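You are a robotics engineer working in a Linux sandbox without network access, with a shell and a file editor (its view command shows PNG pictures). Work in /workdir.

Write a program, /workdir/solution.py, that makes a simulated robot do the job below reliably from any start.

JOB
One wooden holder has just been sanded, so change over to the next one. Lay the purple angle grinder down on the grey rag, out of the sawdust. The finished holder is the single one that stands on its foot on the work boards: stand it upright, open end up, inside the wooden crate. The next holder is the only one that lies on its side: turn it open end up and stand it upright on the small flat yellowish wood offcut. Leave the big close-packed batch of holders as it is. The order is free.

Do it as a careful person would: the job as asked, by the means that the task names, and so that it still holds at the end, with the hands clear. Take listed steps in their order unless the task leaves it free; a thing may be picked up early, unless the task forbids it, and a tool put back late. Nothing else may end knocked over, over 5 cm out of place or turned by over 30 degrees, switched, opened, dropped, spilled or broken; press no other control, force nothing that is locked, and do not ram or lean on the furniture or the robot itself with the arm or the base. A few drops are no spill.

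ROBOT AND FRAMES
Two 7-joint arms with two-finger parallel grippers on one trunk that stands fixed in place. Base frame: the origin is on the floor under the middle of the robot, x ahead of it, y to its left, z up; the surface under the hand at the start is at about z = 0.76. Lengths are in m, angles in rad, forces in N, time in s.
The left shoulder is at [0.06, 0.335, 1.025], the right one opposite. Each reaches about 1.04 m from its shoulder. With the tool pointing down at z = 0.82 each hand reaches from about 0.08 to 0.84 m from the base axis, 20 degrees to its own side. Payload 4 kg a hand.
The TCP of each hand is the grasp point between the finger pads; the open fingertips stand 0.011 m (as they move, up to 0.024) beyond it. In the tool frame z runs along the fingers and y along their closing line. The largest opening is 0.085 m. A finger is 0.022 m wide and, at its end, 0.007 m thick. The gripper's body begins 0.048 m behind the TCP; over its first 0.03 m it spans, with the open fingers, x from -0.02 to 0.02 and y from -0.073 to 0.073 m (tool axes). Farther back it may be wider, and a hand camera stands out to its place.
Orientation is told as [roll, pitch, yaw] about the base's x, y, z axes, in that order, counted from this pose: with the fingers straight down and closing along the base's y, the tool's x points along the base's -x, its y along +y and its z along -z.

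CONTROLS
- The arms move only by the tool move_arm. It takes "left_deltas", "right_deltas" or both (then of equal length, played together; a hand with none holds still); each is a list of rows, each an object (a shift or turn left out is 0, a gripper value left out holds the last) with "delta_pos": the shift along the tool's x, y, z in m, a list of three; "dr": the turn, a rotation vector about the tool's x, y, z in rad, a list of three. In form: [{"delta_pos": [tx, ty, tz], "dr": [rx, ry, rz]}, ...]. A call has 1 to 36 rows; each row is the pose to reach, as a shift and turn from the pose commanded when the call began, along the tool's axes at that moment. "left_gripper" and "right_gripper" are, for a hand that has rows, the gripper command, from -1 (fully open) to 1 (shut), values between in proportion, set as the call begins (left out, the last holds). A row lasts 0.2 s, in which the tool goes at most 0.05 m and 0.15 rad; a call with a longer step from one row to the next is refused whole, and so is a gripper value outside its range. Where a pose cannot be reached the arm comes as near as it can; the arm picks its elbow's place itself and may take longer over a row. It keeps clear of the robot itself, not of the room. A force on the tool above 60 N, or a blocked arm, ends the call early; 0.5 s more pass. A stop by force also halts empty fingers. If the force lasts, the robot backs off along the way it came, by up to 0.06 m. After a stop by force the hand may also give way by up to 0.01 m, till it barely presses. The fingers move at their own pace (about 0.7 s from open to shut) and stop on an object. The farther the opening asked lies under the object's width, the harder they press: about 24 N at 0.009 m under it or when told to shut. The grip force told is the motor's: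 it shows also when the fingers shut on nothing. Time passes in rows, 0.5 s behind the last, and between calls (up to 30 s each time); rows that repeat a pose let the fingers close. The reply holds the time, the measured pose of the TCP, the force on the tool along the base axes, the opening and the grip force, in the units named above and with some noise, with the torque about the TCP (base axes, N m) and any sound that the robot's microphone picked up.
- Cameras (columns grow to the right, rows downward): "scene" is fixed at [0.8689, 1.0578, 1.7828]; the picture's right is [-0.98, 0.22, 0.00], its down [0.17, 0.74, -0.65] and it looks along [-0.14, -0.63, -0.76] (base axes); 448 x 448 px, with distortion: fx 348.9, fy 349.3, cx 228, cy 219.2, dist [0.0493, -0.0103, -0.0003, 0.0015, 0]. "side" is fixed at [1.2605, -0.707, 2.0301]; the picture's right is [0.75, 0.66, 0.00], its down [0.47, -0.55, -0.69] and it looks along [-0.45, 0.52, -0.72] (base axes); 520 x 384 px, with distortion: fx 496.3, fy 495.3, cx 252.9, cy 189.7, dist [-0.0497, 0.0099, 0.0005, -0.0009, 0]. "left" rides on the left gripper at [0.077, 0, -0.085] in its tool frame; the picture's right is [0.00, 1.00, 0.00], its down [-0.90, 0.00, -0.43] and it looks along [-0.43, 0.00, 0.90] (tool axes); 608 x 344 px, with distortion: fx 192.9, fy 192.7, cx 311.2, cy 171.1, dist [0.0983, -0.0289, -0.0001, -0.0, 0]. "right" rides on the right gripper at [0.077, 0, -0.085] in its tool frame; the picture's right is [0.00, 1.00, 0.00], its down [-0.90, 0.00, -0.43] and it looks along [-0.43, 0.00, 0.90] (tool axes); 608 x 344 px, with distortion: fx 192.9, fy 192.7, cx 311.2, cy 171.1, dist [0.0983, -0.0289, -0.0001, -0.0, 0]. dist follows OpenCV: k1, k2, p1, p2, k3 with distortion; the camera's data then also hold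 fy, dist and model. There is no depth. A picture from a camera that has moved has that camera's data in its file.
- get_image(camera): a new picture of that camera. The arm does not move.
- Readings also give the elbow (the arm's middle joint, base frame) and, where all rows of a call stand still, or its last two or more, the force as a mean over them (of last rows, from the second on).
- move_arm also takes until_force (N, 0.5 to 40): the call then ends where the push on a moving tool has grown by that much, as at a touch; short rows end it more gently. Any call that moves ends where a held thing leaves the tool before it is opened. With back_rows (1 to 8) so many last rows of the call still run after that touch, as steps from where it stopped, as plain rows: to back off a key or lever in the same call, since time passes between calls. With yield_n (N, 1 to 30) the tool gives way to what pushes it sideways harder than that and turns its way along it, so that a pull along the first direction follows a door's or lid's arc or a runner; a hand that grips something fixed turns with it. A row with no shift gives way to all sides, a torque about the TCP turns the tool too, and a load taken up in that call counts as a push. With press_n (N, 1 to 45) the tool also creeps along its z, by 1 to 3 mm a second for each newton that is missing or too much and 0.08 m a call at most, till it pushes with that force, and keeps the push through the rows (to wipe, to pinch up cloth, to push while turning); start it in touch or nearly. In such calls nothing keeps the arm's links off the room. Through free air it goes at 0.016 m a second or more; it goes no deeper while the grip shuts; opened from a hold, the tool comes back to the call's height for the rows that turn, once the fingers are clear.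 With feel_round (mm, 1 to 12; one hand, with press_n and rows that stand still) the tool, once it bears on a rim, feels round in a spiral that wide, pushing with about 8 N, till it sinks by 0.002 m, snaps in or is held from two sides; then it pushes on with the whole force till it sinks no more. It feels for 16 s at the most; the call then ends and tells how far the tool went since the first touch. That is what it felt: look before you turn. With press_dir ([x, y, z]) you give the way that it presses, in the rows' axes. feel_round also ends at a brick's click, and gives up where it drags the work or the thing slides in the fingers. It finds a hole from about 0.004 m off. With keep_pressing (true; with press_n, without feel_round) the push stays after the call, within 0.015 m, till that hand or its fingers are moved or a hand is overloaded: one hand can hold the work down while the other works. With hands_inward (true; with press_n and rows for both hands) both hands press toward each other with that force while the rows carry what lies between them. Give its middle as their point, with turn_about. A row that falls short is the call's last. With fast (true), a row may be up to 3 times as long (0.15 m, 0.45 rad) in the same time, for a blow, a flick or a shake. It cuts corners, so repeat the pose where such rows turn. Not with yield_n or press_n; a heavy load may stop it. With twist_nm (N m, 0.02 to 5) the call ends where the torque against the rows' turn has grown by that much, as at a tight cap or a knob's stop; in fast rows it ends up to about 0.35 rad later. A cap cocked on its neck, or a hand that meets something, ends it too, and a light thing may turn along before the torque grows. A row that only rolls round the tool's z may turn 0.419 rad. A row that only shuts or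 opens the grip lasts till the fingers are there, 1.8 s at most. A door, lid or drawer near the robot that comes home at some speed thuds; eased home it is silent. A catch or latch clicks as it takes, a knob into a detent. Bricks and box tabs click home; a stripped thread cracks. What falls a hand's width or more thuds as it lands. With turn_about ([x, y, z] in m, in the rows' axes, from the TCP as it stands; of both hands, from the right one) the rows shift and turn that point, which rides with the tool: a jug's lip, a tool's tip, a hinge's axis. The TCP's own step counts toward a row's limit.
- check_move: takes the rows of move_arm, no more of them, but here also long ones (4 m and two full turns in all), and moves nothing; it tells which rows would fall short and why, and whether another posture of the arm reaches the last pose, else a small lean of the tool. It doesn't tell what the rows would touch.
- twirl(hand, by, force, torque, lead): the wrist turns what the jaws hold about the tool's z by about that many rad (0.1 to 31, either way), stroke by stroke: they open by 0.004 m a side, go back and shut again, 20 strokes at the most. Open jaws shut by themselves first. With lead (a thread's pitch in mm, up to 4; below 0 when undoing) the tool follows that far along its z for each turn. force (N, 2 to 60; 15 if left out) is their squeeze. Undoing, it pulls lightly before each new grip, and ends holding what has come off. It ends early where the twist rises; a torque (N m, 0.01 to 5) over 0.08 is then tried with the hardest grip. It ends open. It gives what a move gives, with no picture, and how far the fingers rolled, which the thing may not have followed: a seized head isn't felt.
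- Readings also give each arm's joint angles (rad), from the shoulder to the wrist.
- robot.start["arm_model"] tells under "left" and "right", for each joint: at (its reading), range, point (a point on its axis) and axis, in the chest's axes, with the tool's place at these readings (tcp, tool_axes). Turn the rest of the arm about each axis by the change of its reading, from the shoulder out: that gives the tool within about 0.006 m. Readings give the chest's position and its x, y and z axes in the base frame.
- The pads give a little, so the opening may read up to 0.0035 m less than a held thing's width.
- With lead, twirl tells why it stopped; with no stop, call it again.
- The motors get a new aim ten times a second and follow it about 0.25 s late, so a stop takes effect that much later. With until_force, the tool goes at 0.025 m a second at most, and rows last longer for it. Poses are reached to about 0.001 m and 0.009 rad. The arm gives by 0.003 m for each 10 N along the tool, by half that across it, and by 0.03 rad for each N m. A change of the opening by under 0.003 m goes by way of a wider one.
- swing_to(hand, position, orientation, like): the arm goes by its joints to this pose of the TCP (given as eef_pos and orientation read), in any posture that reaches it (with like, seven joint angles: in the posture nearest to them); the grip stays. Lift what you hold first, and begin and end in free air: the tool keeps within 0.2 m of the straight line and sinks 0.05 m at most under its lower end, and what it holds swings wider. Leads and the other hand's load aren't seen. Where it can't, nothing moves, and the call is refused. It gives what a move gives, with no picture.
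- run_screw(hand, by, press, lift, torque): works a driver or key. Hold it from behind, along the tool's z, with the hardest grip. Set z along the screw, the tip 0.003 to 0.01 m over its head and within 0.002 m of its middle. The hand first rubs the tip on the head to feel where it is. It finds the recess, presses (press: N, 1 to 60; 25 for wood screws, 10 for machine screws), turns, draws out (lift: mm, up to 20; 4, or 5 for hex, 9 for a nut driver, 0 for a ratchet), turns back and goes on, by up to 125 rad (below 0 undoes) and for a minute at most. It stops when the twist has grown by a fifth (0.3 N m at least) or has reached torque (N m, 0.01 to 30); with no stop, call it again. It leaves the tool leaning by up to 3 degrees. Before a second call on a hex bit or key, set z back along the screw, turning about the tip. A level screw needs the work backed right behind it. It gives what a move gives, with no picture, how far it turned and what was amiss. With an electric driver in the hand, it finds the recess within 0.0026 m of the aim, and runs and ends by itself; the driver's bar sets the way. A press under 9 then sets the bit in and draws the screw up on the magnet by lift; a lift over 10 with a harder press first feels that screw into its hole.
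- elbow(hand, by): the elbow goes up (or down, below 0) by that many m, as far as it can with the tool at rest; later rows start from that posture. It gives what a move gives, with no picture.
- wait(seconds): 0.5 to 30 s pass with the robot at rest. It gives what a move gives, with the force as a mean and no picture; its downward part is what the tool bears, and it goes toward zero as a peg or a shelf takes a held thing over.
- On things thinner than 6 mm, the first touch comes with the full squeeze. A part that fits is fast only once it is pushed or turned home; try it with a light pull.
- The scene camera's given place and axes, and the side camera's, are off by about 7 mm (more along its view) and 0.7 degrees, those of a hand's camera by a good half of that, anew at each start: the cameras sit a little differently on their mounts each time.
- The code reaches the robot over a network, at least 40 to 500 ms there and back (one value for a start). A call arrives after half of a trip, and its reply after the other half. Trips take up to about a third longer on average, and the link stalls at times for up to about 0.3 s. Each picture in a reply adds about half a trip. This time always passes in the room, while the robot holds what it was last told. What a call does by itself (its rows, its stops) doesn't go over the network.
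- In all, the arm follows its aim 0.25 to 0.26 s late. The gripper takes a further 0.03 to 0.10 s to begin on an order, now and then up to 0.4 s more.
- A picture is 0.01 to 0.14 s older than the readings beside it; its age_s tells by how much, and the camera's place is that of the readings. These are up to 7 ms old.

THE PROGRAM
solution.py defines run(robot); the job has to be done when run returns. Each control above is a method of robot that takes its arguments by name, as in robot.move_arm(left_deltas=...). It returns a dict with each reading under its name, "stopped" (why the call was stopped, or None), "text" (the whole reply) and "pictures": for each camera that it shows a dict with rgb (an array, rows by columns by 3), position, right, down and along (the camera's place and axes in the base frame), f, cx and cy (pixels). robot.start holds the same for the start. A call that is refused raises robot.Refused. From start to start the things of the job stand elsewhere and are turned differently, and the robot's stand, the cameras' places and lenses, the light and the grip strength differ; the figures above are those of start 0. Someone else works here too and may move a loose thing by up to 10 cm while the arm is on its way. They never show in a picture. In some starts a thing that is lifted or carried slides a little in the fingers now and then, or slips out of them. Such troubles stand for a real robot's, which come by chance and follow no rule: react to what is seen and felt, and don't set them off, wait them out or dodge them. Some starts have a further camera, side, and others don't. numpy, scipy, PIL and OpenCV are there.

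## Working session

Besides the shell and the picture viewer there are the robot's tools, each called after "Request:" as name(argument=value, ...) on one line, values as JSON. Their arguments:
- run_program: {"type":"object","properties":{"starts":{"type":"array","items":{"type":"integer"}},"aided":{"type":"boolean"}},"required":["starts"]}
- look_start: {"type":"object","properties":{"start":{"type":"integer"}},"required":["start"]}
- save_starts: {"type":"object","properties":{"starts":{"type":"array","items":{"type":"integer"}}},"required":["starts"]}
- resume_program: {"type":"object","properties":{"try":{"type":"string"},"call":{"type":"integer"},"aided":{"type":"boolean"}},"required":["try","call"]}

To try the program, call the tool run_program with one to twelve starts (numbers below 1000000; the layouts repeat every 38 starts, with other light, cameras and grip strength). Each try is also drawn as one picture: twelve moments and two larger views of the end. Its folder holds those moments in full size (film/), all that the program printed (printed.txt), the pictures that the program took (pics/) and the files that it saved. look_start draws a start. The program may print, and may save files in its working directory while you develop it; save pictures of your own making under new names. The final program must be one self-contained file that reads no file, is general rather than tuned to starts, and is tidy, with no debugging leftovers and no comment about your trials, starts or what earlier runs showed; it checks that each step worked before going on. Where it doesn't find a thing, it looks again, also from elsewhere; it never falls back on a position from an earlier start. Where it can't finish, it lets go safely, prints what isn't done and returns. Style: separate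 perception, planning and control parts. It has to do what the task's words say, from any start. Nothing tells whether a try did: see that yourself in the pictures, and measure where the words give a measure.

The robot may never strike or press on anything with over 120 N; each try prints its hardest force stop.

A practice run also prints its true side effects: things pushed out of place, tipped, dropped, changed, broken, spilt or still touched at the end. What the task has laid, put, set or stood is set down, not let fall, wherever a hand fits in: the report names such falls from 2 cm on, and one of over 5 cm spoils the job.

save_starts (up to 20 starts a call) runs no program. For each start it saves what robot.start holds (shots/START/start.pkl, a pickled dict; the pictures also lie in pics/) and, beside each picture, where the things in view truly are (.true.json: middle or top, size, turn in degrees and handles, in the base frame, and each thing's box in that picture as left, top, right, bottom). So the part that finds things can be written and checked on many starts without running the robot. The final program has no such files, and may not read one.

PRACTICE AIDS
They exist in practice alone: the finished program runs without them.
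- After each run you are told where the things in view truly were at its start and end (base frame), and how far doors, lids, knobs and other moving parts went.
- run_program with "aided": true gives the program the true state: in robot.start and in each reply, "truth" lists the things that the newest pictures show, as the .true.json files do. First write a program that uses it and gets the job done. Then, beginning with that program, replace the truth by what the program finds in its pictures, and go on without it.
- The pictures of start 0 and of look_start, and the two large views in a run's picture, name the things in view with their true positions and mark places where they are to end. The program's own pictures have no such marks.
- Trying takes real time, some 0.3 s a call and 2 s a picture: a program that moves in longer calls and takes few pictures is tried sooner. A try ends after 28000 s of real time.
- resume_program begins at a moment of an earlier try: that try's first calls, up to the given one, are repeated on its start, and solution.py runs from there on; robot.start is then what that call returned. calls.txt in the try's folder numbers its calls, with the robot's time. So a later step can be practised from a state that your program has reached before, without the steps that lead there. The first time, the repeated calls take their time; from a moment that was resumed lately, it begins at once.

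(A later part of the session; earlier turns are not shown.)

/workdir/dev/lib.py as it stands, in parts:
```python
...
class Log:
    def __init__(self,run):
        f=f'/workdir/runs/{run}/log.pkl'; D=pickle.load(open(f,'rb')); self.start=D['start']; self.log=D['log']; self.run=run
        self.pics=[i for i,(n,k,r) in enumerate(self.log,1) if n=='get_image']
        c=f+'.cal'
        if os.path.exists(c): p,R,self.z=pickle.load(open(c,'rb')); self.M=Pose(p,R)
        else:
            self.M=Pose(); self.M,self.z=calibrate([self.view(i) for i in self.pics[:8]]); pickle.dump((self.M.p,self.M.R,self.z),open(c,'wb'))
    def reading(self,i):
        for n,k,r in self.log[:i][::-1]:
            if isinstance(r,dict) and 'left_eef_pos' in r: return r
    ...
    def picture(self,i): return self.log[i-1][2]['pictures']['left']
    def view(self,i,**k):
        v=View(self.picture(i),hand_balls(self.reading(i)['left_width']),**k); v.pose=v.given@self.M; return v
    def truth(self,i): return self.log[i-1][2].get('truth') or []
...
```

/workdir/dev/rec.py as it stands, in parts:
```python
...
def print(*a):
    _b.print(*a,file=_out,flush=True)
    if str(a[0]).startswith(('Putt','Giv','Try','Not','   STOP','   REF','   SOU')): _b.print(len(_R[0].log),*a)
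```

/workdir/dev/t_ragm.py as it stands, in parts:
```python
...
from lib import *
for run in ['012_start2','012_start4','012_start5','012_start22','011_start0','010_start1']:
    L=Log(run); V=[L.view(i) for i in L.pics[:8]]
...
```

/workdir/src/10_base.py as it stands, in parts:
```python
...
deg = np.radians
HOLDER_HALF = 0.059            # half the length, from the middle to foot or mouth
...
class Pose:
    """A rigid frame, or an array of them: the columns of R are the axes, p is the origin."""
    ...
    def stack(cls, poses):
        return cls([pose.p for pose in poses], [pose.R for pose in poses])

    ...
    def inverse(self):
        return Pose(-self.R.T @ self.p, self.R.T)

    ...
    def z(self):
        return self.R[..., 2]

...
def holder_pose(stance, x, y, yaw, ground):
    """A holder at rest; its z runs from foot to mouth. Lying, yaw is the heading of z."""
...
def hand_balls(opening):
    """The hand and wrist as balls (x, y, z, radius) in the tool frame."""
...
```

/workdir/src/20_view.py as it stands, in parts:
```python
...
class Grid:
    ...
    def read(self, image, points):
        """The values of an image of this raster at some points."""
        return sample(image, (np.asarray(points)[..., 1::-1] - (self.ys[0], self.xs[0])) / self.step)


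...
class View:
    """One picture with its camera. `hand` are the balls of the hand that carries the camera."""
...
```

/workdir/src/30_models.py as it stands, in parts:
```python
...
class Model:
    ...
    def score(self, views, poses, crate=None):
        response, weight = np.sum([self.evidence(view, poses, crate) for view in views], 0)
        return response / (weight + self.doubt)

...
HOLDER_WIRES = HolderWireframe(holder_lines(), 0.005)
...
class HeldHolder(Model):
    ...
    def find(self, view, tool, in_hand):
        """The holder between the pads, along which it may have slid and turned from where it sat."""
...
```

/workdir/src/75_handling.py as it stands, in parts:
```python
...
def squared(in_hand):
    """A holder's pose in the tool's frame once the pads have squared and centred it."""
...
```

View /workdir/pics/sheet.png

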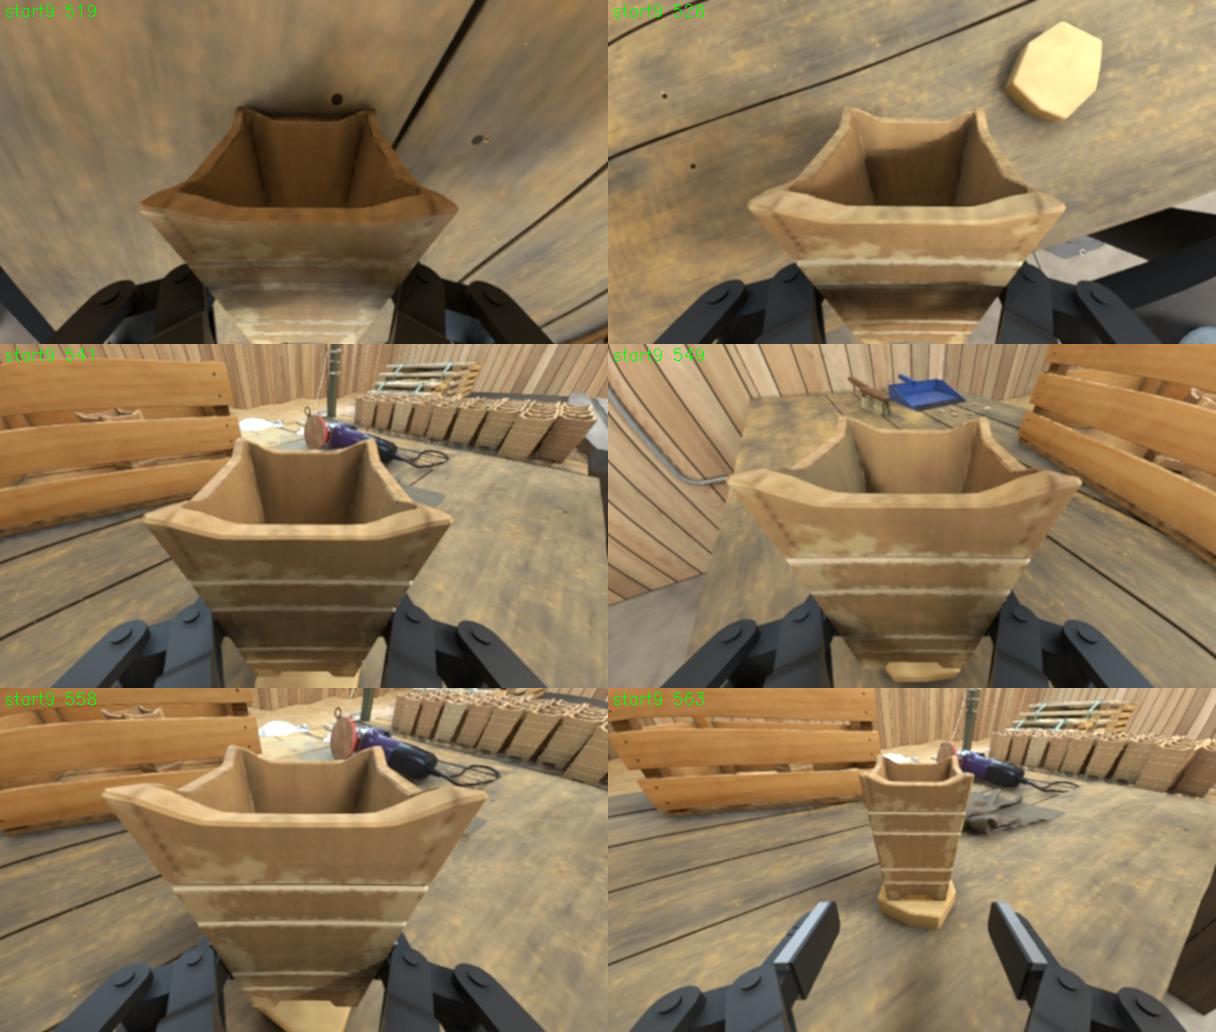

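```bash
cd /workdir && cat dev/t_held4.py | head -50; python3 - <<'EOF'
import sys; sys.path.insert(0,'/workdir/dev')
from lib import *
L=Log('014_start9')
for i in (515,519,528,541,549,558): print(i,[t for t in L.truth(i) if t['name']=='rough wooden holder'])
EOF
```

```text
exec(open('/workdir/dev/lib.py').read())
def truth_at(L,i):
    tool=L.tool(i); T=[t for t in L.truth(i) if t['name'].startswith('rough')]; return min(T,key=lambda t:np.linalg.norm(t['centre']-tool.p))
def first_pose(L,i):
    t=truth_at(L,i); tool=L.tool(i); c=t['centre']
    P=holder_pose('standing',c[0],c[1],deg(t['yaw']),c[2]-HOLDER_HALF) if t['tilt']<30 else holder_pose('lying',c[0],c[1],deg(t['yaw']-90),c[2]-0.032)
    return squared(tool.inverse()@P)
class Both(Model):
    def __init__(s,H,wt,ww): s.H,s.wt,s.ww=H,wt,ww
    def score(s,views,poses,crate=None):
        r=0
        if s.wt: r=r+s.wt*s.H.score(views,poses)
        if s.ww: r=r+s.ww*(HOLDER_WIRES.score(views,poses)+HOLDER_WIRES.score([views[0].coarse],poses))/2
        return r
    find=HeldHolder.find
SEQ=[('011_start2',(39,41,46)),('011_start2',(90,92,101)),('011_start2',(146,148,154,169,174,179,184)),('011_start0',(36,38,41)),('011_start0',(61,63,68,72)),('011_start0',(126,128,133,145,153))]
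if __name__=='__main__':
  for run,seq in SEQ:
    L=Log(run); V={i:L.view(i) for i in seq}
    for name,wt,ww,upd in (('T0',1,0,0),('W',0,1,0),('T0+W',1,1,0),('T0+2W',1,2,0),('T+2W',1,2,1)):
        ih=first_pose(L,seq[0]); H=HeldHolder(V[seq[0]],L.tool(seq[0])@ih); out=[]
        for i in seq[1:]:
            tool=L.tool(i); t=truth_at(L,i); r=Both(H,wt,ww).find(V[i],tool,ih); ih=tool.inverse()@r.pose
            if upd: H=HeldHolder(V[i],r.pose)
            out.append(f"{r.score:.2f} {np.linalg.norm(r.pose.p-t['centre'])*1000:2.0f}mm {np.degrees(np.arccos(r.pose.z[2]))-t['tilt']:+3.0f}")
        print(f'{seq[0]:4d} {name:6s}',' | '.join(out),flush=True)
515 [{'name': 'rough wooden holder', 'centre': [1.005, 0.454, 0.853], 'size': [0.07, 0.07, 0.118], 'yaw': -62.0, 'tilt': 0, 'foot_top_z': [0.794, 0.912]}, {'name': 'rough wooden holder', 'centre': [0.52, 0.757, 0.814], 'size': [0.07, 0.07, 0.118], 'yaw': -165.0, 'tilt': 87, 'foot_top_z': [0.776, 0.852]}]
519 [{'name': 'rough wooden holder', 'centre': [1.005, 0.454, 0.853], 'size': [0.07, 0.07, 0.118], 'yaw': -62.0, 'tilt': 0, 'foot_top_z': [0.794, 0.912]}, {'name': 'rough wooden holder', 'centre': [0.522, 0.757, 0.814], 'size': [0.07, 0.07, 0.118], 'yaw': -165.0, 'tilt': 87, 'foot_top_z': [0.776, 0.852]}]
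528 [{'name': 'rough wooden holder', 'centre': [1.005, 0.454, 0.853], 'size': [0.07, 0.07, 0.118], 'yaw': -62.0, 'tilt': 0, 'foot_top_z': [0.794, 0.912]}, {'name': 'rough wooden holder', 'centre': [0.399, 0.61, 0.903], 'size': [0.07, 0.07, 0.118], 'yaw': 69.0, 'tilt': 55, 'foot_top_z': [0.841, 0.966]}]
541 [{'name': 'rough wooden holder', 'centre': [1.005, 0.454, 0.853], 'size': [0.07, 0.07, 0.118], 'yaw': -62.0, 'tilt': 0, 'foot_top_z': [0.794, 0.912]}, {'name': 'rough wooden holder', 'centre': [0.478, 0.426, 0.901], 'size': [0.07, 0.07, 0.118], 'yaw': 47.0, 'tilt': 1, 'foot_top_z': [0.841, 0.96]}]
549 [{'name': 'rough wooden holder', 'centre': [1.005, 0.454, 0.853], 'size': [0.07, 0.07, 0.118], 'yaw': -62.0, 'tilt': 0, 'foot_top_z': [0.794, 0.912]}, {'name': 'rough wooden holder', 'centre': [0.471, 0.422, 0.904], 'size': [0.07, 0.07, 0.118], 'yaw': 152.0, 'tilt': 7, 'foot_top_z': [0.842, 0.967]}]
558 [{'name': 'rough wooden holder', 'centre': [1.005, 0.454, 0.853], 'size': [0.07, 0.07, 0.118], 'yaw': -62.0, 'tilt': 0, 'foot_top_z': [0.794, 0.912]}, {'name': 'rough wooden holder', 'centre': [0.478, 0.426, 0.902], 'size': [0.07, 0.07, 0.118], 'yaw': 54.0, 'tilt': 8, 'foot_top_z': [0.839, 0.966]}]
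```

```bash
cd /workdir && cat > dev/t_held5.py <<'EOF'
exec(open('/workdir/dev/lib.py').read())
def truth_at(L,i):
    tool=L.tool(i); T=[t for t in L.truth(i) if t['name'].startswith('rough')]
    if not T: return None
    t=min(T,key=lambda t:np.linalg.norm(t['centre']-tool.p))
    return t if np.linalg.norm(t['centre']-tool.p)<0.075 else None
def first_pose(L,i,v):
    t=truth_at(L,i); tool=L.tool(i); c=t['centre']
    if t['tilt']<30: P=[holder_pose('standing',c[0],c[1],deg(t['yaw']),c[2]-HOLDER_HALF+0.002)]
    else: P=[holder_pose('lying',c[0],c[1],deg(t['yaw']+k*90),c[2]-0.030) for k in range(4)]
    P=[squared(tool.inverse()@p) for p in P if abs(p.z@tool.R[:,1])<0.5]
    return max(P,key=lambda p:HOLDER_WIRES.score([v,v.coarse],Pose.stack([tool@p]))[0])
def holds(runs):
    out=[]
    for run in runs:
        L=Log(run); seq=[]
        for i,(n,k,r) in enumerate(L.log,1):
            if n=='get_image' and 0.045<L.reading(i)['left_width']<0.08 and truth_at(L,i):
                if seq or L.log[i-2][1].get('left_gripper')==1: seq.append(i)
            elif isinstance(r,dict) and 'left_width' in r and not 0.045<r['left_width']<0.08:
                if len(seq)>1: 
                    V=[L.view(j) for j in seq]
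                    out.append(dict(run=run,seq=seq,pics=[L.picture(j) for j in seq],w=[L.reading(j)['left_width'] for j in seq],M=(L.M.p,L.M.R),tools=[(L.tool(j).p,L.tool(j).R) for j in seq],truth=[truth_at(L,j) for j in seq],ih=(lambda p:(p.p,p.R))(first_pose(L,seq[0],V[0]))))
                seq=[]
    return out
def load():
    H=pickle.load(open('/workdir/dev/holds.pkl','rb'))
    for h in H:
        V=[]
        for p,w in zip(h['pics'],h['w']):
            v=View(p,hand_balls(w)); v.pose=v.given@Pose(*h['M']); V.append(v)
        yield h,V,[Pose(*t) for t in h['tools']],Pose(*h['ih'])
def evaluate(make,show=False):
    E=[];S=[];A=[]
    for h,V,T,ih in load():
        M=make(V[0],T[0]@ih); out=[]
        for v,tool,t in list(zip(V,T,h['truth']))[1:]:
            r=M.find(v,tool,ih); ih=tool.inverse()@r.pose
            e=np.linalg.norm(r.pose.p-t['centre']-[0,0,0.002])*1000; a=np.degrees(np.arccos(np.clip(r.pose.z[2],-1,1)))-t['tilt']; E.append(e);S.append(r.score);A.append(abs(a))
            out.append(f"{r.score:.2f} {e:2.0f}mm {a:+3.0f}")
        if show: print(h['run'][1:],h['seq'][0],getattr(M,'note',''),' | '.join(out),flush=True)
    E,S,A=map(np.array,(E,S,A)); print(f'n {len(E)} err mean {E.mean():.1f} >6: {(E>6).sum()} >10: {(E>10).sum()} ang>4: {(A>4).sum()} score min {np.sort(S)[:4].round(2)} med {np.median(S):.2f}',flush=True)
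if __name__=='__main__':
    pickle.dump(holds(['011_start0','011_start2','012_start2','012_start4','012_start5','012_start22','014_start4','014_start9','014_start0']),open('/workdir/dev/holds.pkl','wb'))
    evaluate(HeldHolder,True)
EOF
time python3 dev/t_held5.py
```

```text
Traceback (most recent call last):
  File "/workdir/dev/t_held5.py", line 44, in <module>
    pickle.dump(holds(['011_start0','011_start2','012_start2','012_start4','012_start5','012_start22','014_start4','014_start9','014_start0']),open('/workdir/dev/holds.pkl','wb'))
                ~~~~~^^^^^^^^^^^^^^^^^^^^^^^^^^^^^^^^^^^^^^^^^^^^^^^^^^^^^^^^^^^^^^^^^^^^^^^^^^^^^^^^^^^^^^^^^^^^^^^^^^^^^^^^^^^^^^^^^^^^^^^^^
  File "/workdir/dev/t_held5.py", line 23, in holds
    out.append(dict(run=run,seq=seq,pics=[L.picture(j) for j in seq],w=[L.reading(j)['left_width'] for j in seq],M=(L.M.p,L.M.R),tools=[(L.tool(j).p,L.tool(j).R) for j in seq],truth=[truth_at(L,j) for j in seq],ih=(lambda p:(p.p,p.R))(first_pose(L,seq[0],V[0]))))
                                                                                                                                                                                                                                           ~~~~~~~~~~^^^^^^^^^^^^^^^
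  File "/workdir/dev/t_held5.py", line 12, in first_pose
    return max(P,key=lambda p:HOLDER_WIRES.score([v,v.coarse],Pose.stack([tool@p]))[0])
ValueError: max() iterable argument is empty

real	0m19.149s
user	0m17.334s
sys	0m2.277s
```

```bash
cd /workdir && ls && wc -l src/* && cat build.sh && cat src/10_base* src/20_view* src/30_models*
```

```text
__pycache__
build.sh
dev
pics
runs
shots
solution.py
src
start0
   209 src/10_base.py
   257 src/20_view.py
   324 src/30_models.py
   168 src/40_colour.py
   370 src/50_plan.py
   202 src/52_holder.py
    81 src/54_crate.py
    81 src/56_grinder.py
   170 src/60_arm.py
   142 src/70_look.py
   226 src/75_handling.py
   153 src/80_job.py
  2383 total
#!/bin/bash
# build.sh [extra files]: concatenates the parts into solution.py
cd /workdir; cat src/*.py "$@" > solution.py; python3 -m py_compile solution.py && wc -l solution.py
"""Change-over at a sanding bench.

The finished holder goes upright into the crate, the lying holder upright onto
the offcut, and the angle grinder onto the rag.

Parts: shapes and frames, perception, planning, control, and the job itself.
Lengths are in metres and angles in radians, in the robot's base frame.
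"""
import copy
import itertools
from contextlib import suppress
from dataclasses import dataclass, replace
from functools import cached_property

import cv2
import numpy as np
from scipy.optimize import least_squares
from scipy.spatial.transform import Rotation, Slerp

# =============================================================================
# Shapes and frames
# =============================================================================

UP = np.array([0.0, 0.0, 1.0])
deg = np.radians

HOLDER_HALF = 0.059            # half the length, from the middle to foot or mouth
HOLDER_FOOT = 0.029            # half the width at the foot
HOLDER_MOUTH = 0.035           # half the width at the mouth
HOLDER_WALL = 0.005
HOLDER_FLOOR = -0.044          # the inner floor, along the axis
HOLDER_GROOVES = (-0.034, -0.018, 0.018, 0.034)    # pale rings, along the axis
STANCES = ("standing", "lying", "inverted")
HOLDER_TAPER = np.arctan((HOLDER_MOUTH - HOLDER_FOOT) / (2 * HOLDER_HALF))

CRATE_HALF = np.array([0.20, 0.15])
CRATE_HEIGHT = 0.21
CRATE_WALL = 0.012
CRATE_POST = 0.025
CRATE_FLOOR = 0.012

OFFCUT_HEIGHT = 0.022
OFFCUT_OUTLINE = np.array([(-45, 17), (-3, 44), (35, 39), (41, 11), (37, -28), (-2, -39), (-38, -27)]) / 1000

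# The grinder's x runs along its body towards the head, its y towards the sanding pad.
GRINDER_RADIUS = 0.030
GRINDER_TAIL, GRINDER_SEAM, GRINDER_NECK, GRINDER_NOSE = -0.122, -0.027, 0.090, 0.153
GRINDER_PAD = np.array([0.122, 0.058, 0.0])
GRINDER_PAD_RADIUS = 0.055
GRINDER_LYING_HEIGHT = 0.034   # of its axis

MAX_OPENING = 0.085

NAMES = {"finished": "finished holder", "next": "next holder", "grinder": "grinder", "crate": "crate",
         "offcut": "offcut"}


class Trouble(Exception):
    """A step did not work out; the job decides whether to try it again."""


class NoPlan(Trouble):
    """A step cannot be done as things stand."""


def unit(v):
    return np.asarray(v, float) / np.linalg.norm(v)


def wrap(angle, period=2 * np.pi):
    return (angle + period / 2) % period - period / 2


def level(heading):
    """The horizontal unit vector with this heading."""
    return np.array([np.cos(heading), np.sin(heading), 0.0])


def heading_of(v):
    return np.arctan2(v[..., 1], v[..., 0])


def gap(a, b):
    """The horizontal distance between two points."""
    return np.linalg.norm(np.asarray(a)[..., :2] - np.asarray(b)[..., :2], axis=-1)


def turn(rotvec):
    return cv2.Rodrigues(np.asarray(rotvec, float))[0]


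def rotvec_of(R):
    return Rotation.from_matrix(R).as_rotvec()


class Pose:
    """A rigid frame, or an array of them: the columns of R are the axes, p is the origin."""

    def __init__(self, p=(0.0, 0.0, 0.0), R=np.eye(3)):
        self.p = np.array(p, float)
        self.R = np.array(np.broadcast_to(R, self.p.shape + (3,)), float)

    @classmethod
    def stack(cls, poses):
        return cls([pose.p for pose in poses], [pose.R for pose in poses])

    def __getitem__(self, index):
        return Pose(self.p[index], self.R[index])

    def __len__(self):
        return len(self.p)

    def __matmul__(self, other):
        return Pose(self.p + (self.R @ other.p[..., None])[..., 0], self.R @ other.R)

    def inverse(self):
        return Pose(-self.R.T @ self.p, self.R.T)

    def place(self, points):
        """Points of this frame in the base frame."""
        origin = self.p if self.p.ndim == 1 else self.p[..., None, :]
        return np.asarray(points) @ np.swapaxes(self.R, -1, -2) + origin

    def local(self, points):
        return (np.asarray(points) - self.p) @ self.R

    def shifted(self, by):
        return Pose(self.p + by, self.R)

    def backed(self, distance):
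        return self.shifted(-distance * self.z)

    def spun(self, angle):
        """Turned about the vertical through its origin."""
        return Pose(self.p, turn(angle * UP) @ self.R)

    @property
    def z(self):
        return self.R[..., 2]

    @property
    def yaw(self):
        return heading_of(self.R[..., 0])


def flat_pose(x, y, z, yaw):
    return Pose((x, y, z), turn(yaw * UP))


def tool_axes(heading, lean, roll=0.0):
    """A tool that points down, leaning towards a heading, with its camera on top."""
    z = np.sin(lean) * level(heading) - np.cos(lean) * UP
    x = np.cos(lean) * level(heading) + np.sin(lean) * UP
    return np.column_stack([x, np.cross(z, x), z]) @ turn(roll * UP)


def in_crate(crate, points):
    return np.all(np.abs(crate.local(points)[..., :2]) < CRATE_HALF, -1)


def holder_width(along):
    """Half the holder's width at this distance from its middle towards the mouth."""
    return (HOLDER_FOOT + HOLDER_MOUTH) / 2 + along * np.tan(HOLDER_TAPER)


def holder_pose(stance, x, y, yaw, ground):
    """A holder at rest; its z runs from foot to mouth. Lying, yaw is the heading of z."""
    if stance == "standing":
        return flat_pose(x, y, ground + HOLDER_HALF, yaw)
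    if stance == "inverted":
        return Pose((x, y, ground + HOLDER_HALF), turn(yaw * UP) @ turn([np.pi, 0, 0]))
    return Pose((x, y, ground + holder_width(0.0)),
                turn(yaw * UP) @ turn([0, np.pi / 2 - HOLDER_TAPER, 0]))


def stance_of(pose):
    return "standing" if pose.z[2] > 0.7 else "inverted" if pose.z[2] < -0.7 else "lying"


def upright(pose):
    return pose.z[2] > np.cos(deg(8))


def fingertip(opening):
    """How far the fingers' ends stand beyond the TCP."""
    return 0.011 + 0.013 * (1 - (opening / MAX_OPENING) ** 2)


def hand_balls(opening):
    """The hand and wrist as balls (x, y, z, radius) in the tool frame."""
    half, tip = opening / 2, fingertip(opening)
    balls = []
    for sx, sy in itertools.product((-1, 1), repeat=2):
        for back in (0.004, 0.014, 0.024, 0.034):
            balls.append((sx * 0.007, sy * (half + 0.004), tip - back, 0.004))
        balls += [(sx * 0.005, sy * (half + 0.009), tip - 0.044, 0.010),
                  (sx * 0.005, sy * (half + 0.018), tip - 0.060, 0.013),
                  (sx * 0.006, sy * (half * 0.6 + 0.012), -0.056, 0.013),
                  (sx * 0.005, sy * (half * 0.3 + 0.044), -0.082, 0.015)]
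    balls += [(0.0, y, -0.069, 0.021) for y in (-0.02, 0.0, 0.02)]
    balls += [(0.026 * np.cos(a), 0.026 * np.sin(a), -0.092, 0.012)
              for a in np.arange(12) * np.pi / 6]
    balls += [(0.0, 0.0, z, 0.040) for z in np.arange(-0.12, -0.27, -0.02)]
    balls += [(0.0, 0.0, -0.31, 0.065)]
    return np.array(balls)


CAMERA_BALLS = np.array([(x, y, z, 0.02) for y in (-0.028, 0.0, 0.028)
                         for x, z in ((0.088, -0.100), (0.07, -0.118), (0.05, -0.135))])


# =============================================================================
# Perception: cameras
# =============================================================================

BENCH = ((0.20, 1.30), (-0.30, 1.10))     # the x and y range that is searched
FAR = 9.0
BENCH_HEIGHTS = np.arange(0.745, 0.815, 0.005)
CAMERA_IN_TOOL = Pose((0.077, 0.0, -0.085),
                      np.column_stack([(0, 1, 0), unit((-0.903, 0, -0.429)), unit((-0.429, 0, 0.903))]))
# Log RGB to brightness, blue against red, and green against both; colour edges count more.
EDGE_COLOURS = np.array([[1 / 3, -1.0, -1.5], [1 / 3, 0.0, 3.0], [1 / 3, 1.0, -1.5]], np.float32)


def blur(image, sigma):
    return cv2.GaussianBlur(image, (0, 0), sigma)


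def sample(image, pixels, method=cv2.INTER_LINEAR):
    """Look-up of an array (..., 2) of pixel places."""
    shape = pixels.shape[:-1]
    flat = pixels.reshape(-1, 2).astype(np.float32)
    count = len(flat)
    flat = np.pad(flat, ((0, -count % 256), (0, 0))).reshape(-1, 256, 2)
    values = cv2.remap(image, flat, None, method)
    return values.reshape((-1,) + image.shape[2:])[:count].reshape(shape + image.shape[2:])


def line_features(channels):
    """Per pixel: the structure tensor (for edges) and the curvature of paleness (for grooves)."""
    gx, gy = (cv2.Sobel(channels, -1, *order, scale=1 / 8) for order in ((1, 0), (0, 1)))
    pale = blur(channels[..., 0] + 0.5 * channels[..., 1], 0.8)
    bends = [cv2.Sobel(pale, -1, *order, scale=-1 / 4) for order in ((2, 0), (1, 1), (0, 2))]
    tensor = [cv2.transform(product, np.ones((1, 3))) for product in (gx * gx, gx * gy, gy * gy)]
    return np.stack(tensor, -1), np.stack(bends, -1)


def line_response(features, nx, ny, groove):
    """0 to 1 for an edge or a pale groove that runs across the direction (nx, ny)."""
    xx, xy, yy = np.moveaxis(features, -1, 0)
    across = xx * (nx * nx) + xy * (2 * nx * ny) + yy * (ny * ny)
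    along = xx + yy - across
    if groove:
        strength = np.maximum(across - np.abs(along), -0.01)
        return strength / (np.abs(strength) + 0.02)
    strength = np.maximum(np.sqrt(np.maximum(across, 0)) - 1.5 * np.sqrt(np.maximum(along, 0)), 0)
    return strength / (strength + 0.04)


class Grid:
    """A level raster in the base frame: rows run along x, columns along y."""

    def __init__(self, xs, ys, step):
        self.step = step
        self.xs, self.ys = np.arange(*xs, step), np.arange(*ys, step)

    @classmethod
    def around(cls, centre, reach, step):
        return cls((centre[0] - reach, centre[0] + reach), (centre[1] - reach, centre[1] + reach), step)

    def points(self, z):
        x, y = np.meshgrid(self.xs, self.ys, indexing="ij")
        return np.stack([x, y, np.full_like(x, z)], -1)

    def at(self, row, column):
        return np.stack([self.xs[0] + self.step * np.asarray(row),
                         self.ys[0] + self.step * np.asarray(column)], -1)

    def read(self, image, points):
        """The values of an image of this raster at some points."""
        return sample(image, (np.asarray(points)[..., 1::-1] - (self.ys[0], self.xs[0])) / self.step)


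def hidden_by(crate, eye, points):
    """Whether the crate's walls lie between the eye and these points."""
    eye, points = crate.local(eye), crate.local(points)
    sight = eye - points
    sight[np.abs(sight) < 1e-9] = 1e-9
    low, high = np.r_[-CRATE_HALF, 0.0], np.r_[CRATE_HALF, CRATE_HEIGHT]
    a, b = (low - points) / sight, (high - points) / sight
    enter, leave = np.minimum(a, b).max(-1), np.maximum(a, b).min(-1)
    leaves_by_top = np.isclose(leave, b[..., 2])
    return (enter < leave) & (leave > 0) & (enter < 1) & ~((enter < 0) & leaves_by_top)


class View:
    """One picture with its camera. `hand` are the balls of the hand that carries the camera."""

    def __init__(self, picture, hand):
        self.rgb = np.asarray(picture["rgb"], np.float32)
        self.given = Pose(picture["position"], np.column_stack(
            [picture["right"], picture["down"], picture["along"]]))
        self.pose = self.given
        self.focal = np.array([picture["f"], picture.get("fy", picture["f"])])
        self.centre = np.array([picture["cx"], picture["cy"]])
        self.dist = np.asarray(picture.get("dist", np.zeros(5)), float)
        self.free_range = np.pad(np.full(np.subtract(self.rgb.shape[:2], 6), FAR, np.float32), 3)
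        self._screen(CAMERA_IN_TOOL.local(hand[:, :3]), hand[:, 3])
        self.log = np.log(blur(self.rgb, 0.6) + 12)
        self.channels = self.log @ EDGE_COLOURS
        self.lines = line_features(self.channels)

    @cached_property
    def coarse(self):
        """The same view at half the resolution, in which lines are found from farther off."""
        view = copy.copy(self)
        view.free_range = self.free_range[::2, ::2].copy()
        view.channels = cv2.resize(blur(self.channels, 1.0), None, fx=0.5, fy=0.5, interpolation=cv2.INTER_AREA)
        view.focal, view.centre = self.focal / 2, (self.centre - 0.5) / 2
        view.lines = line_features(view.channels)
        return view

    @cached_property
    def markings(self):
        """Per pixel: how much paler or darker it is than its surroundings, finely and coarsely."""
        light = self.channels[..., 0]
        return np.stack([np.tanh((blur(light, size) - blur(light, 3 * size)) / 0.08) for size in (1.3, 4.0)], -1)

    @cached_property
    def grinder_colours(self):
        return grinder_colours(self)

    def _screen(self, centres, radii):
        """Notes for each pixel how far the camera sees before one of these balls, in its frame, is in the way."""
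        size = self.rgb.shape[1::-1]
        rays = self._rays(np.stack(np.meshgrid(*map(np.arange, size)), -1)[::2, ::2])
        rays /= np.linalg.norm(rays, axis=-1, keepdims=True)
        reach = np.full(rays.shape[:2], FAR, np.float32)
        for centre, radius in zip(centres, radii + 0.007):
            distance = np.linalg.norm(centre)
            if centre[2] > 0 and distance > radius:
                reach[(rays @ centre > np.sqrt(distance ** 2 - radius ** 2)) & (reach > distance)] = distance
        self.free_range = np.minimum(self.free_range, cv2.resize(reach, size, interpolation=cv2.INTER_NEAREST))
        self.free = (self.free_range >= FAR).astype(np.float32)

    def screened(self, balls):
        """The same view without what lies behind these balls."""
        view = copy.copy(self)
        view._screen(self.pose.local(balls[:, :3]), balls[:, 3])
        return view

    def _rays(self, pixels):
        bent = (np.asarray(pixels, float) - self.centre) / self.focal
        xy = bent
        for _ in range(12):
            xy = xy + 0.8 * (bent - self._bend(xy))
        return np.concatenate([xy, np.ones_like(xy[..., :1])], -1)

    def _bend(self, xy):
        k1, k2, p1, p2, k3 = self.dist.tolist()
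        x, y = xy[..., 0], xy[..., 1]
        r2 = np.minimum(x * x + y * y, 3.2)
        gain = 1 + r2 * (k1 + r2 * (k2 + r2 * k3))
        return np.stack([x * gain + 2 * p1 * x * y + p2 * (r2 + 2 * x * x),
                         y * gain + 2 * p2 * x * y + p1 * (r2 + 2 * y * y)], -1)

    def project(self, points):
        q = self.pose.local(points).astype(np.float32)
        xy = np.clip(q[..., :2] / np.maximum(q[..., 2:], 1e-4), -4, 4)
        pixels = self._bend(xy) * self.focal.astype(np.float32) + self.centre.astype(np.float32)
        pixels[q[..., 2] < 0.01] = -100
        return pixels

    def sees(self, points, pixels, crate=None):
< truncated lines 401-520 >
...crate=None):
        response, weight = np.sum([self.evidence(view, poses, crate) for view in views], 0)
        return response / (weight + self.doubt)

    def climb(self, views, pose_of, start, steps, crate=None, rounds=4):
        """Climbs the score over the parameters of pose_of, with ever finer steps."""
        offsets = np.array(list(itertools.product((0, -1, 1), repeat=len(start))))
        best, steps = np.array(start, float), np.array(steps, float)
        for _ in range(rounds):
            for _ in range(4):
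                trials = best + offsets * steps
                scores = self.score(views, Pose.stack([pose_of(*trial) for trial in trials]), crate)
                best = trials[np.argmax(scores)]
                if np.argmax(scores) == 0:
                    break
            steps /= 2
        return best, float(scores.max())

    def refine(self, views, pose_of, start, steps, crate=None, rounds=4):
        best, score = self.climb(views, pose_of, start, steps, crate, rounds)
        return Sighting(pose_of(*best), score)

    def lattice(self, views, pose_of, steps, counts, crate=None):
        """Parameters so many steps to either side of zero, the best scoring first."""
        trials = np.array(list(itertools.product(*(range(-n, n + 1) for n in counts)))) * steps
        scores = np.concatenate([self.score(views, Pose.stack([pose_of(*trial) for trial in part]), crate)
                                 for part in np.array_split(trials, 1 + len(trials) // 300)])
        return trials[np.argsort(-scores)]

    def track(self, views, pose, crate=None):
        """The thing, if it still rests within a few steps of this pose."""
        def pose_of(x, y, spin):
            return pose.spun(spin).shifted((x, y, 0))

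        steps = np.array(self.track_steps)
        starts = (np.zeros(3), self.lattice(views, pose_of, steps, (4, 4, 2), crate)[0])
        return likeliest([self.refine(views, pose_of, start, steps / 2, crate, 3) for start in starts], pose)


class Wireframe(Model):
    """Points on the lines of a thing. A point shows if one of its two faces is turned to the camera."""

    def __init__(self, lines, spacing):
        rows = []
        for start, end, face, other_face, groove in lines:
            start, end = np.array(start, float), np.array(end, float)
            count = max(1, int(np.linalg.norm(end - start) / spacing))
            rows += [(start + (end - start) * (i + 0.5) / count, unit(end - start), face, other_face, groove)
                     for i in range(count)]
        self.points, self.tangents, self.faces, self.other_faces, self.groove = map(np.array, zip(*rows))
        self.doubt = 0.06 * len(self.points)

    def part(self, index):
        part = copy.copy(self)
        for name in ("points", "tangents", "faces", "other_faces", "groove"):
            setattr(part, name, getattr(self, name)[index])
        return part

    def shown(self, view, poses, crate=None):
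        """For each pose and point: its place in the picture, and a weight for how well it shows."""
        points = poses.place(self.points)
        sight = (view.pose.p - points) @ poses.R
        distance = np.linalg.norm(sight, axis=-1)
        facing = np.maximum(np.sum(self.faces * sight, -1), np.sum(self.other_faces * sight, -1)) / distance
        pixels = view.project(points)
        weight = np.clip((facing - 0.1 * self.groove) / 0.15, 0, 1) * view.sees(points, pixels, crate)
        return pixels, weight * self.unhidden(sight)

    def evidence(self, view, poses, crate):
        pixels, weight = self.shown(view, poses, crate)
        run = view.project(poses.place(self.points + 0.002 * self.tangents)) - pixels
        run /= np.linalg.norm(run, axis=-1, keepdims=True) + 1e-9
        response = np.empty_like(weight)
        for groove in set(self.groove.tolist()):
            of = self.groove == groove
            response[:, of] = line_response(sample(view.lines[groove], pixels[:, of]),
                                            -run[:, of, 1], run[:, of, 0], groove)
        return np.sum(response * weight, 1), np.sum(weight, 1)

    def unhidden(self, sight):
        """Which points the thing itself does not hide, given the lines of sight in its frame."""
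        return 1.0


class CrateWireframe(Wireframe):
    track_steps = (0.002, 0.002, 0.015)


class HolderWireframe(Wireframe):
    def unhidden(self, sight):
        below_rim = HOLDER_HALF - 0.005 - self.points[:, 2]
        within = (below_rim > 0.004) & (np.abs(self.points[:, :2]).max(1) < holder_width(self.points[:, 2]) - 0.002)
        at_rim = self.points[:, :2] + sight[..., :2] * (below_rim / np.maximum(sight[..., 2], 1e-6))[..., None]
        return ~within | (np.abs(at_rim).max(-1) < HOLDER_MOUTH - HOLDER_WALL)


def holder_lines():
    lines = []
    for quarter in range(4):
        out, across = level(quarter * np.pi / 2), level((quarter + 1) * np.pi / 2)

        def at(side, along, inset=0.0):
            return (out + side * across) * (holder_width(along) - inset) + along * UP

        lines.append((at(1, -HOLDER_HALF), at(1, HOLDER_HALF), out, across, False))
        lines += [(at(-1, along), at(1, along), out, out, True) for along in HOLDER_GROOVES]
        floor = [at(side, HOLDER_FLOOR, HOLDER_WALL) for side in (-1, 1)]
        lines += [(*floor, UP, UP, False), (floor[1], at(1, HOLDER_HALF - 0.01, HOLDER_WALL), UP, UP, False)]
        rim = [(side, HOLDER_HALF - dip) for side, dip in ((-1, 0.0), (-0.4, 0.006), (0.4, 0.006), (1, 0.0))]
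        for a, b in zip(rim, rim[1:]):
            lines.append((at(*a), at(*b), out, UP, False))
            lines.append((at(*a, HOLDER_WALL), at(*b, HOLDER_WALL), UP, UP, False))
        foot = [(side, rise - HOLDER_HALF) for side, rise in
                ((-1, 0), (-0.48, 0), (-0.4, 0.008), (0.4, 0.008), (0.48, 0), (1, 0))]
        lines += [(at(*a), at(*b), out, -UP, False) for a, b in zip(foot, foot[1:])]
    return lines


def holder_hatching():
    """Close-set lines over the holder's walls, outside and inside, and over its floor."""
    lines = []
    for quarter, along in itertools.product(range(4), np.arange(-HOLDER_HALF + 0.002, HOLDER_HALF - 0.006, 0.0023)):
        out, across = level(quarter * np.pi / 2), level((quarter + 1) * np.pi / 2)
        for inset, face in ((0.0, out), (HOLDER_WALL, -out))[:1 + (along > HOLDER_FLOOR)]:
            width = holder_width(along) - inset
            ends = [width * out + side * (width - 0.002) * across + along * UP for side in (-1, 1)]
            lines.append((*ends, face, face, False))
    for x, (z, face) in itertools.product(np.linspace(-0.022, 0.022, 15), ((HOLDER_FLOOR, UP), (-HOLDER_HALF, -UP))):
        lines.append(((x, -0.024, z), (x, 0.024, z), face, face, False))
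    return lines


def crate_lines():
    lines = []
    for quarter in range(4):
        out, across = level(quarter * np.pi / 2), level((quarter + 1) * np.pi / 2)
        depth, length = CRATE_HALF[quarter % 2], CRATE_HALF[1 - quarter % 2]
        top = CRATE_HEIGHT * UP
        for reach, half in ((depth, length), (depth - CRATE_WALL, length - CRATE_WALL - CRATE_POST)):
            lines.append((reach * out - half * across + top, reach * out + half * across + top, UP, UP, False))
        corner = depth * out + length * across
        lines.append((corner, corner + top, out, across, False))
    return lines


OFFCUT_SIDES = list(zip(OFFCUT_OUTLINE, np.roll(OFFCUT_OUTLINE, 1, 0)))
OFFCUT_WIRES = Wireframe([((*a, OFFCUT_HEIGHT), (*b, OFFCUT_HEIGHT), UP, UP, False) for a, b in OFFCUT_SIDES], 0.005)
HOLDER_WIRES = HolderWireframe(holder_lines(), 0.005)
HOLDER_SKIN = HolderWireframe(holder_hatching(), 0.003)
CRATE_WIRES = CrateWireframe(crate_lines(), 0.015)


def level_line_maps(views, grid, z, groove, crate=None, directions=18):
    """For each direction, how well the views show a level line at height z through each cell."""
    total = np.zeros((directions, len(grid.xs), len(grid.ys)), np.float32)
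    count = np.zeros(total.shape[1:], np.float32)
    for view in views:
        channels, valid = view.top_down(view.channels, grid, z, crate, 2.5)
        features = line_features(blur(channels, 0.5))[groove][valid]
        for k in range(directions):
            angle = np.pi * k / directions
            total[k][valid] += line_response(features, -np.cos(angle), np.sin(angle), groove)
        count += valid
    return total / (count + 0.4)


def scan(layers, grid, yaws, keep):
    """The best (x, y, yaw) for level lines laid over line maps: layers are (maps, [(start, end), ...])."""
    shape = (len(grid.xs), len(grid.ys))
    pad = int(0.26 / grid.step)
    layers = [(np.pad(maps, ((0, 0), (pad, pad), (pad, pad))), lines) for maps, lines in layers]
    best, best_yaw = np.zeros(shape, np.float32), np.zeros(shape)
    for yaw in yaws:
        spin = turn(yaw * UP)[:2, :2]
        total = np.zeros(shape, np.float32)
        for maps, lines in layers:
            for start, end in np.array(lines) @ spin.T:
                layer = maps[int(round(heading_of(end - start) / np.pi * len(maps))) % len(maps)]
                for share in (np.arange(10) + 0.5) / 10:
                    row, column = np.round((start + share * (end - start)) / grid.step).astype(int) + pad
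                    total += layer[row:row + shape[0], column:column + shape[1]]
        best_yaw[total > best] = yaw
        best = np.maximum(best, total)
    peaks = np.argwhere(best >= cv2.dilate(best, np.ones((7, 7))))
    peaks = peaks[np.argsort(-best[tuple(peaks.T)])[:keep]]
    return [(*grid.at(row, column), best_yaw[row, column]) for row, column in peaks]


def rectangle(half_x, half_y):
    corners = [(half_x, half_y), (-half_x, half_y), (-half_x, -half_y), (half_x, -half_y)]
    return list(zip(corners, corners[1:] + corners[:1]))


def search_grid(near, margin, step):
    return Grid(*BENCH, step) if near is None else Grid.around(near, margin, step)


def find_crate(views, ground, near=None):
    """The crate's frame, with its origin under the middle of its floor."""
    grid = search_grid(near, 0.40, 0.004)
    maps = level_line_maps(views, grid, ground + CRATE_HEIGHT, False)
    lines = rectangle(*CRATE_HALF) + rectangle(*(CRATE_HALF - CRATE_WALL))
    found = [CRATE_WIRES.refine(views, lambda x, y, yaw: flat_pose(x, y, ground, yaw), start,
                                (0.003, 0.003, 0.015))
             for start in scan([(maps, lines)], grid, deg(np.arange(0, 180, 2)), 5)]
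    return max(found, key=lambda sighting: sighting.score)


def find_holders(views, ground, stance, near=None, crate=None, keep=8):
    """Candidate holders in one stance, the best first."""
    grid = search_grid(near, 0.20, 0.0025)

    def maps(height, groove):
        return level_line_maps(views, grid, ground + height, groove, crate)

    if stance == "lying":
        side = holder_width(0.0)
        grooves = [((along, -side), (along, side)) for along in HOLDER_GROOVES]
        layers = [(maps(2 * side, True), grooves), (maps(2 * side, False), rectangle(HOLDER_HALF - 0.003, side))]
        starts = scan(layers, grid, deg(np.arange(0, 180, 7.5)), keep)
        starts += [(x, y, yaw + np.pi) for x, y, yaw in starts]
    else:
        top = HOLDER_MOUTH if stance == "standing" else HOLDER_FOOT
        lines = rectangle(top, top) + rectangle(top - HOLDER_WALL, top - HOLDER_WALL)
        starts = scan([(maps(2 * HOLDER_HALF - 0.004, False), lines)], grid, deg(np.arange(0, 90, 7.5)), keep)

    def pose_of(x, y, yaw):
        return holder_pose(stance, x, y, yaw, ground)

    found = [HOLDER_WIRES.refine(views, pose_of, start, (0.002, 0.002, 0.06), crate, 3) for start in starts]
    return sorted(found, key=lambda sighting: -sighting.score)


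def fit_leaning_holder(views, holder, crate):
    """A holder near this pose that rests on other things, at any height and tilt."""
    def pose_of(*change):
        return Pose(holder.p + change[:3], turn(change[3:]) @ holder.R)

    return HOLDER_WIRES.refine(views, pose_of, np.zeros(6), (0.003,) * 3 + (0.09,) * 3, crate, 3)


def find_offcut(views, ground, near=None, crate=None):
    """The offcut's frame on the boards: a seven-sided outline that is paler than what lies round it."""
    grid = search_grid(near, 0.20, 0.0025)
    top = ground + OFFCUT_HEIGHT
    maps = level_line_maps(views, grid, top, False, crate)
    found = []
    for start in scan([(maps, OFFCUT_SIDES)], grid, deg(np.arange(0, 360, 8)), 6):
        for extra in deg((0, 90, 180, 270)):
            found.append(OFFCUT_WIRES.refine(views, lambda x, y, yaw: flat_pose(x, y, ground, yaw),
                                             np.add(start, (0, 0, extra)), (0.002, 0.002, 0.08), crate, 3))
    for sighting in found:
        sighting.score *= outline_paleness(views, sighting.pose, crate)
    return max(found, key=lambda sighting: sighting.score)


def outline_paleness(views, offcut, crate):
    """The share of the offcut's outline along which it is paler inside than outside."""
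    outline = OFFCUT_WIRES.points
    paler, seen = 0.0, 1.0
    for view in views:
        inner, outer = (offcut.place(outline * (scale, scale, 1)) for scale in (0.85, 1.15))
        pixels = view.project(np.array([inner, outer]))
        weight = view.sees(outer, pixels[1], crate)
        paler += weight @ np.clip(np.subtract(*sample(view.channels, pixels)[..., 0]) / 0.06, 0, 1)
        seen += weight.sum()
    return paler / seen


class HeldHolder(Model):
    """The holder in the fingers: its lines, and its markings as learnt from a picture in which its pose is known."""

    def __init__(self, view, holder):
        pixels, weight = HOLDER_SKIN.shown(view, holder)
        shown = np.random.default_rng(0).permutation(np.nonzero(weight > 0.9)[0])[:400]
        self.skin = HOLDER_SKIN.part(shown)
        self.markings = sample(view.markings, pixels[shown])

    def evidence(self, view, poses, crate):
        pixels, weight = self.skin.shown(view, poses)
        markings = sample(view.markings, pixels)
        likeness = np.sum(weight[..., None] * markings * self.markings, 1) / np.sqrt(
            np.sum(markings ** 2, 1) * np.sum(self.markings ** 2, 0) + 1e-6)
        lines = HOLDER_WIRES.score([view], poses) + HOLDER_WIRES.score([view.coarse], poses)
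        return likeness.mean(-1) + lines, np.full(len(poses), 3.0)

    def find(self, view, tool, in_hand):
        """The holder between the pads, along which it may have slid and turned from where it sat."""
        def pose_of(x, z, pivot):
            return tool @ Pose((x, 0, z), turn([0, pivot, 0])) @ in_hand

        steps = np.array([0.004, 0.004, 0.1])
        found = [self.refine([view], pose_of, np.zeros(3), steps / 2)]
        if found[0].score < 0.48:
            found += [self.refine([view], pose_of, start, steps / 2)
                      for start in self.lattice([view], pose_of, steps, (7, 7, 6))[:4]]
        return likeliest(found, tool @ in_hand)
```

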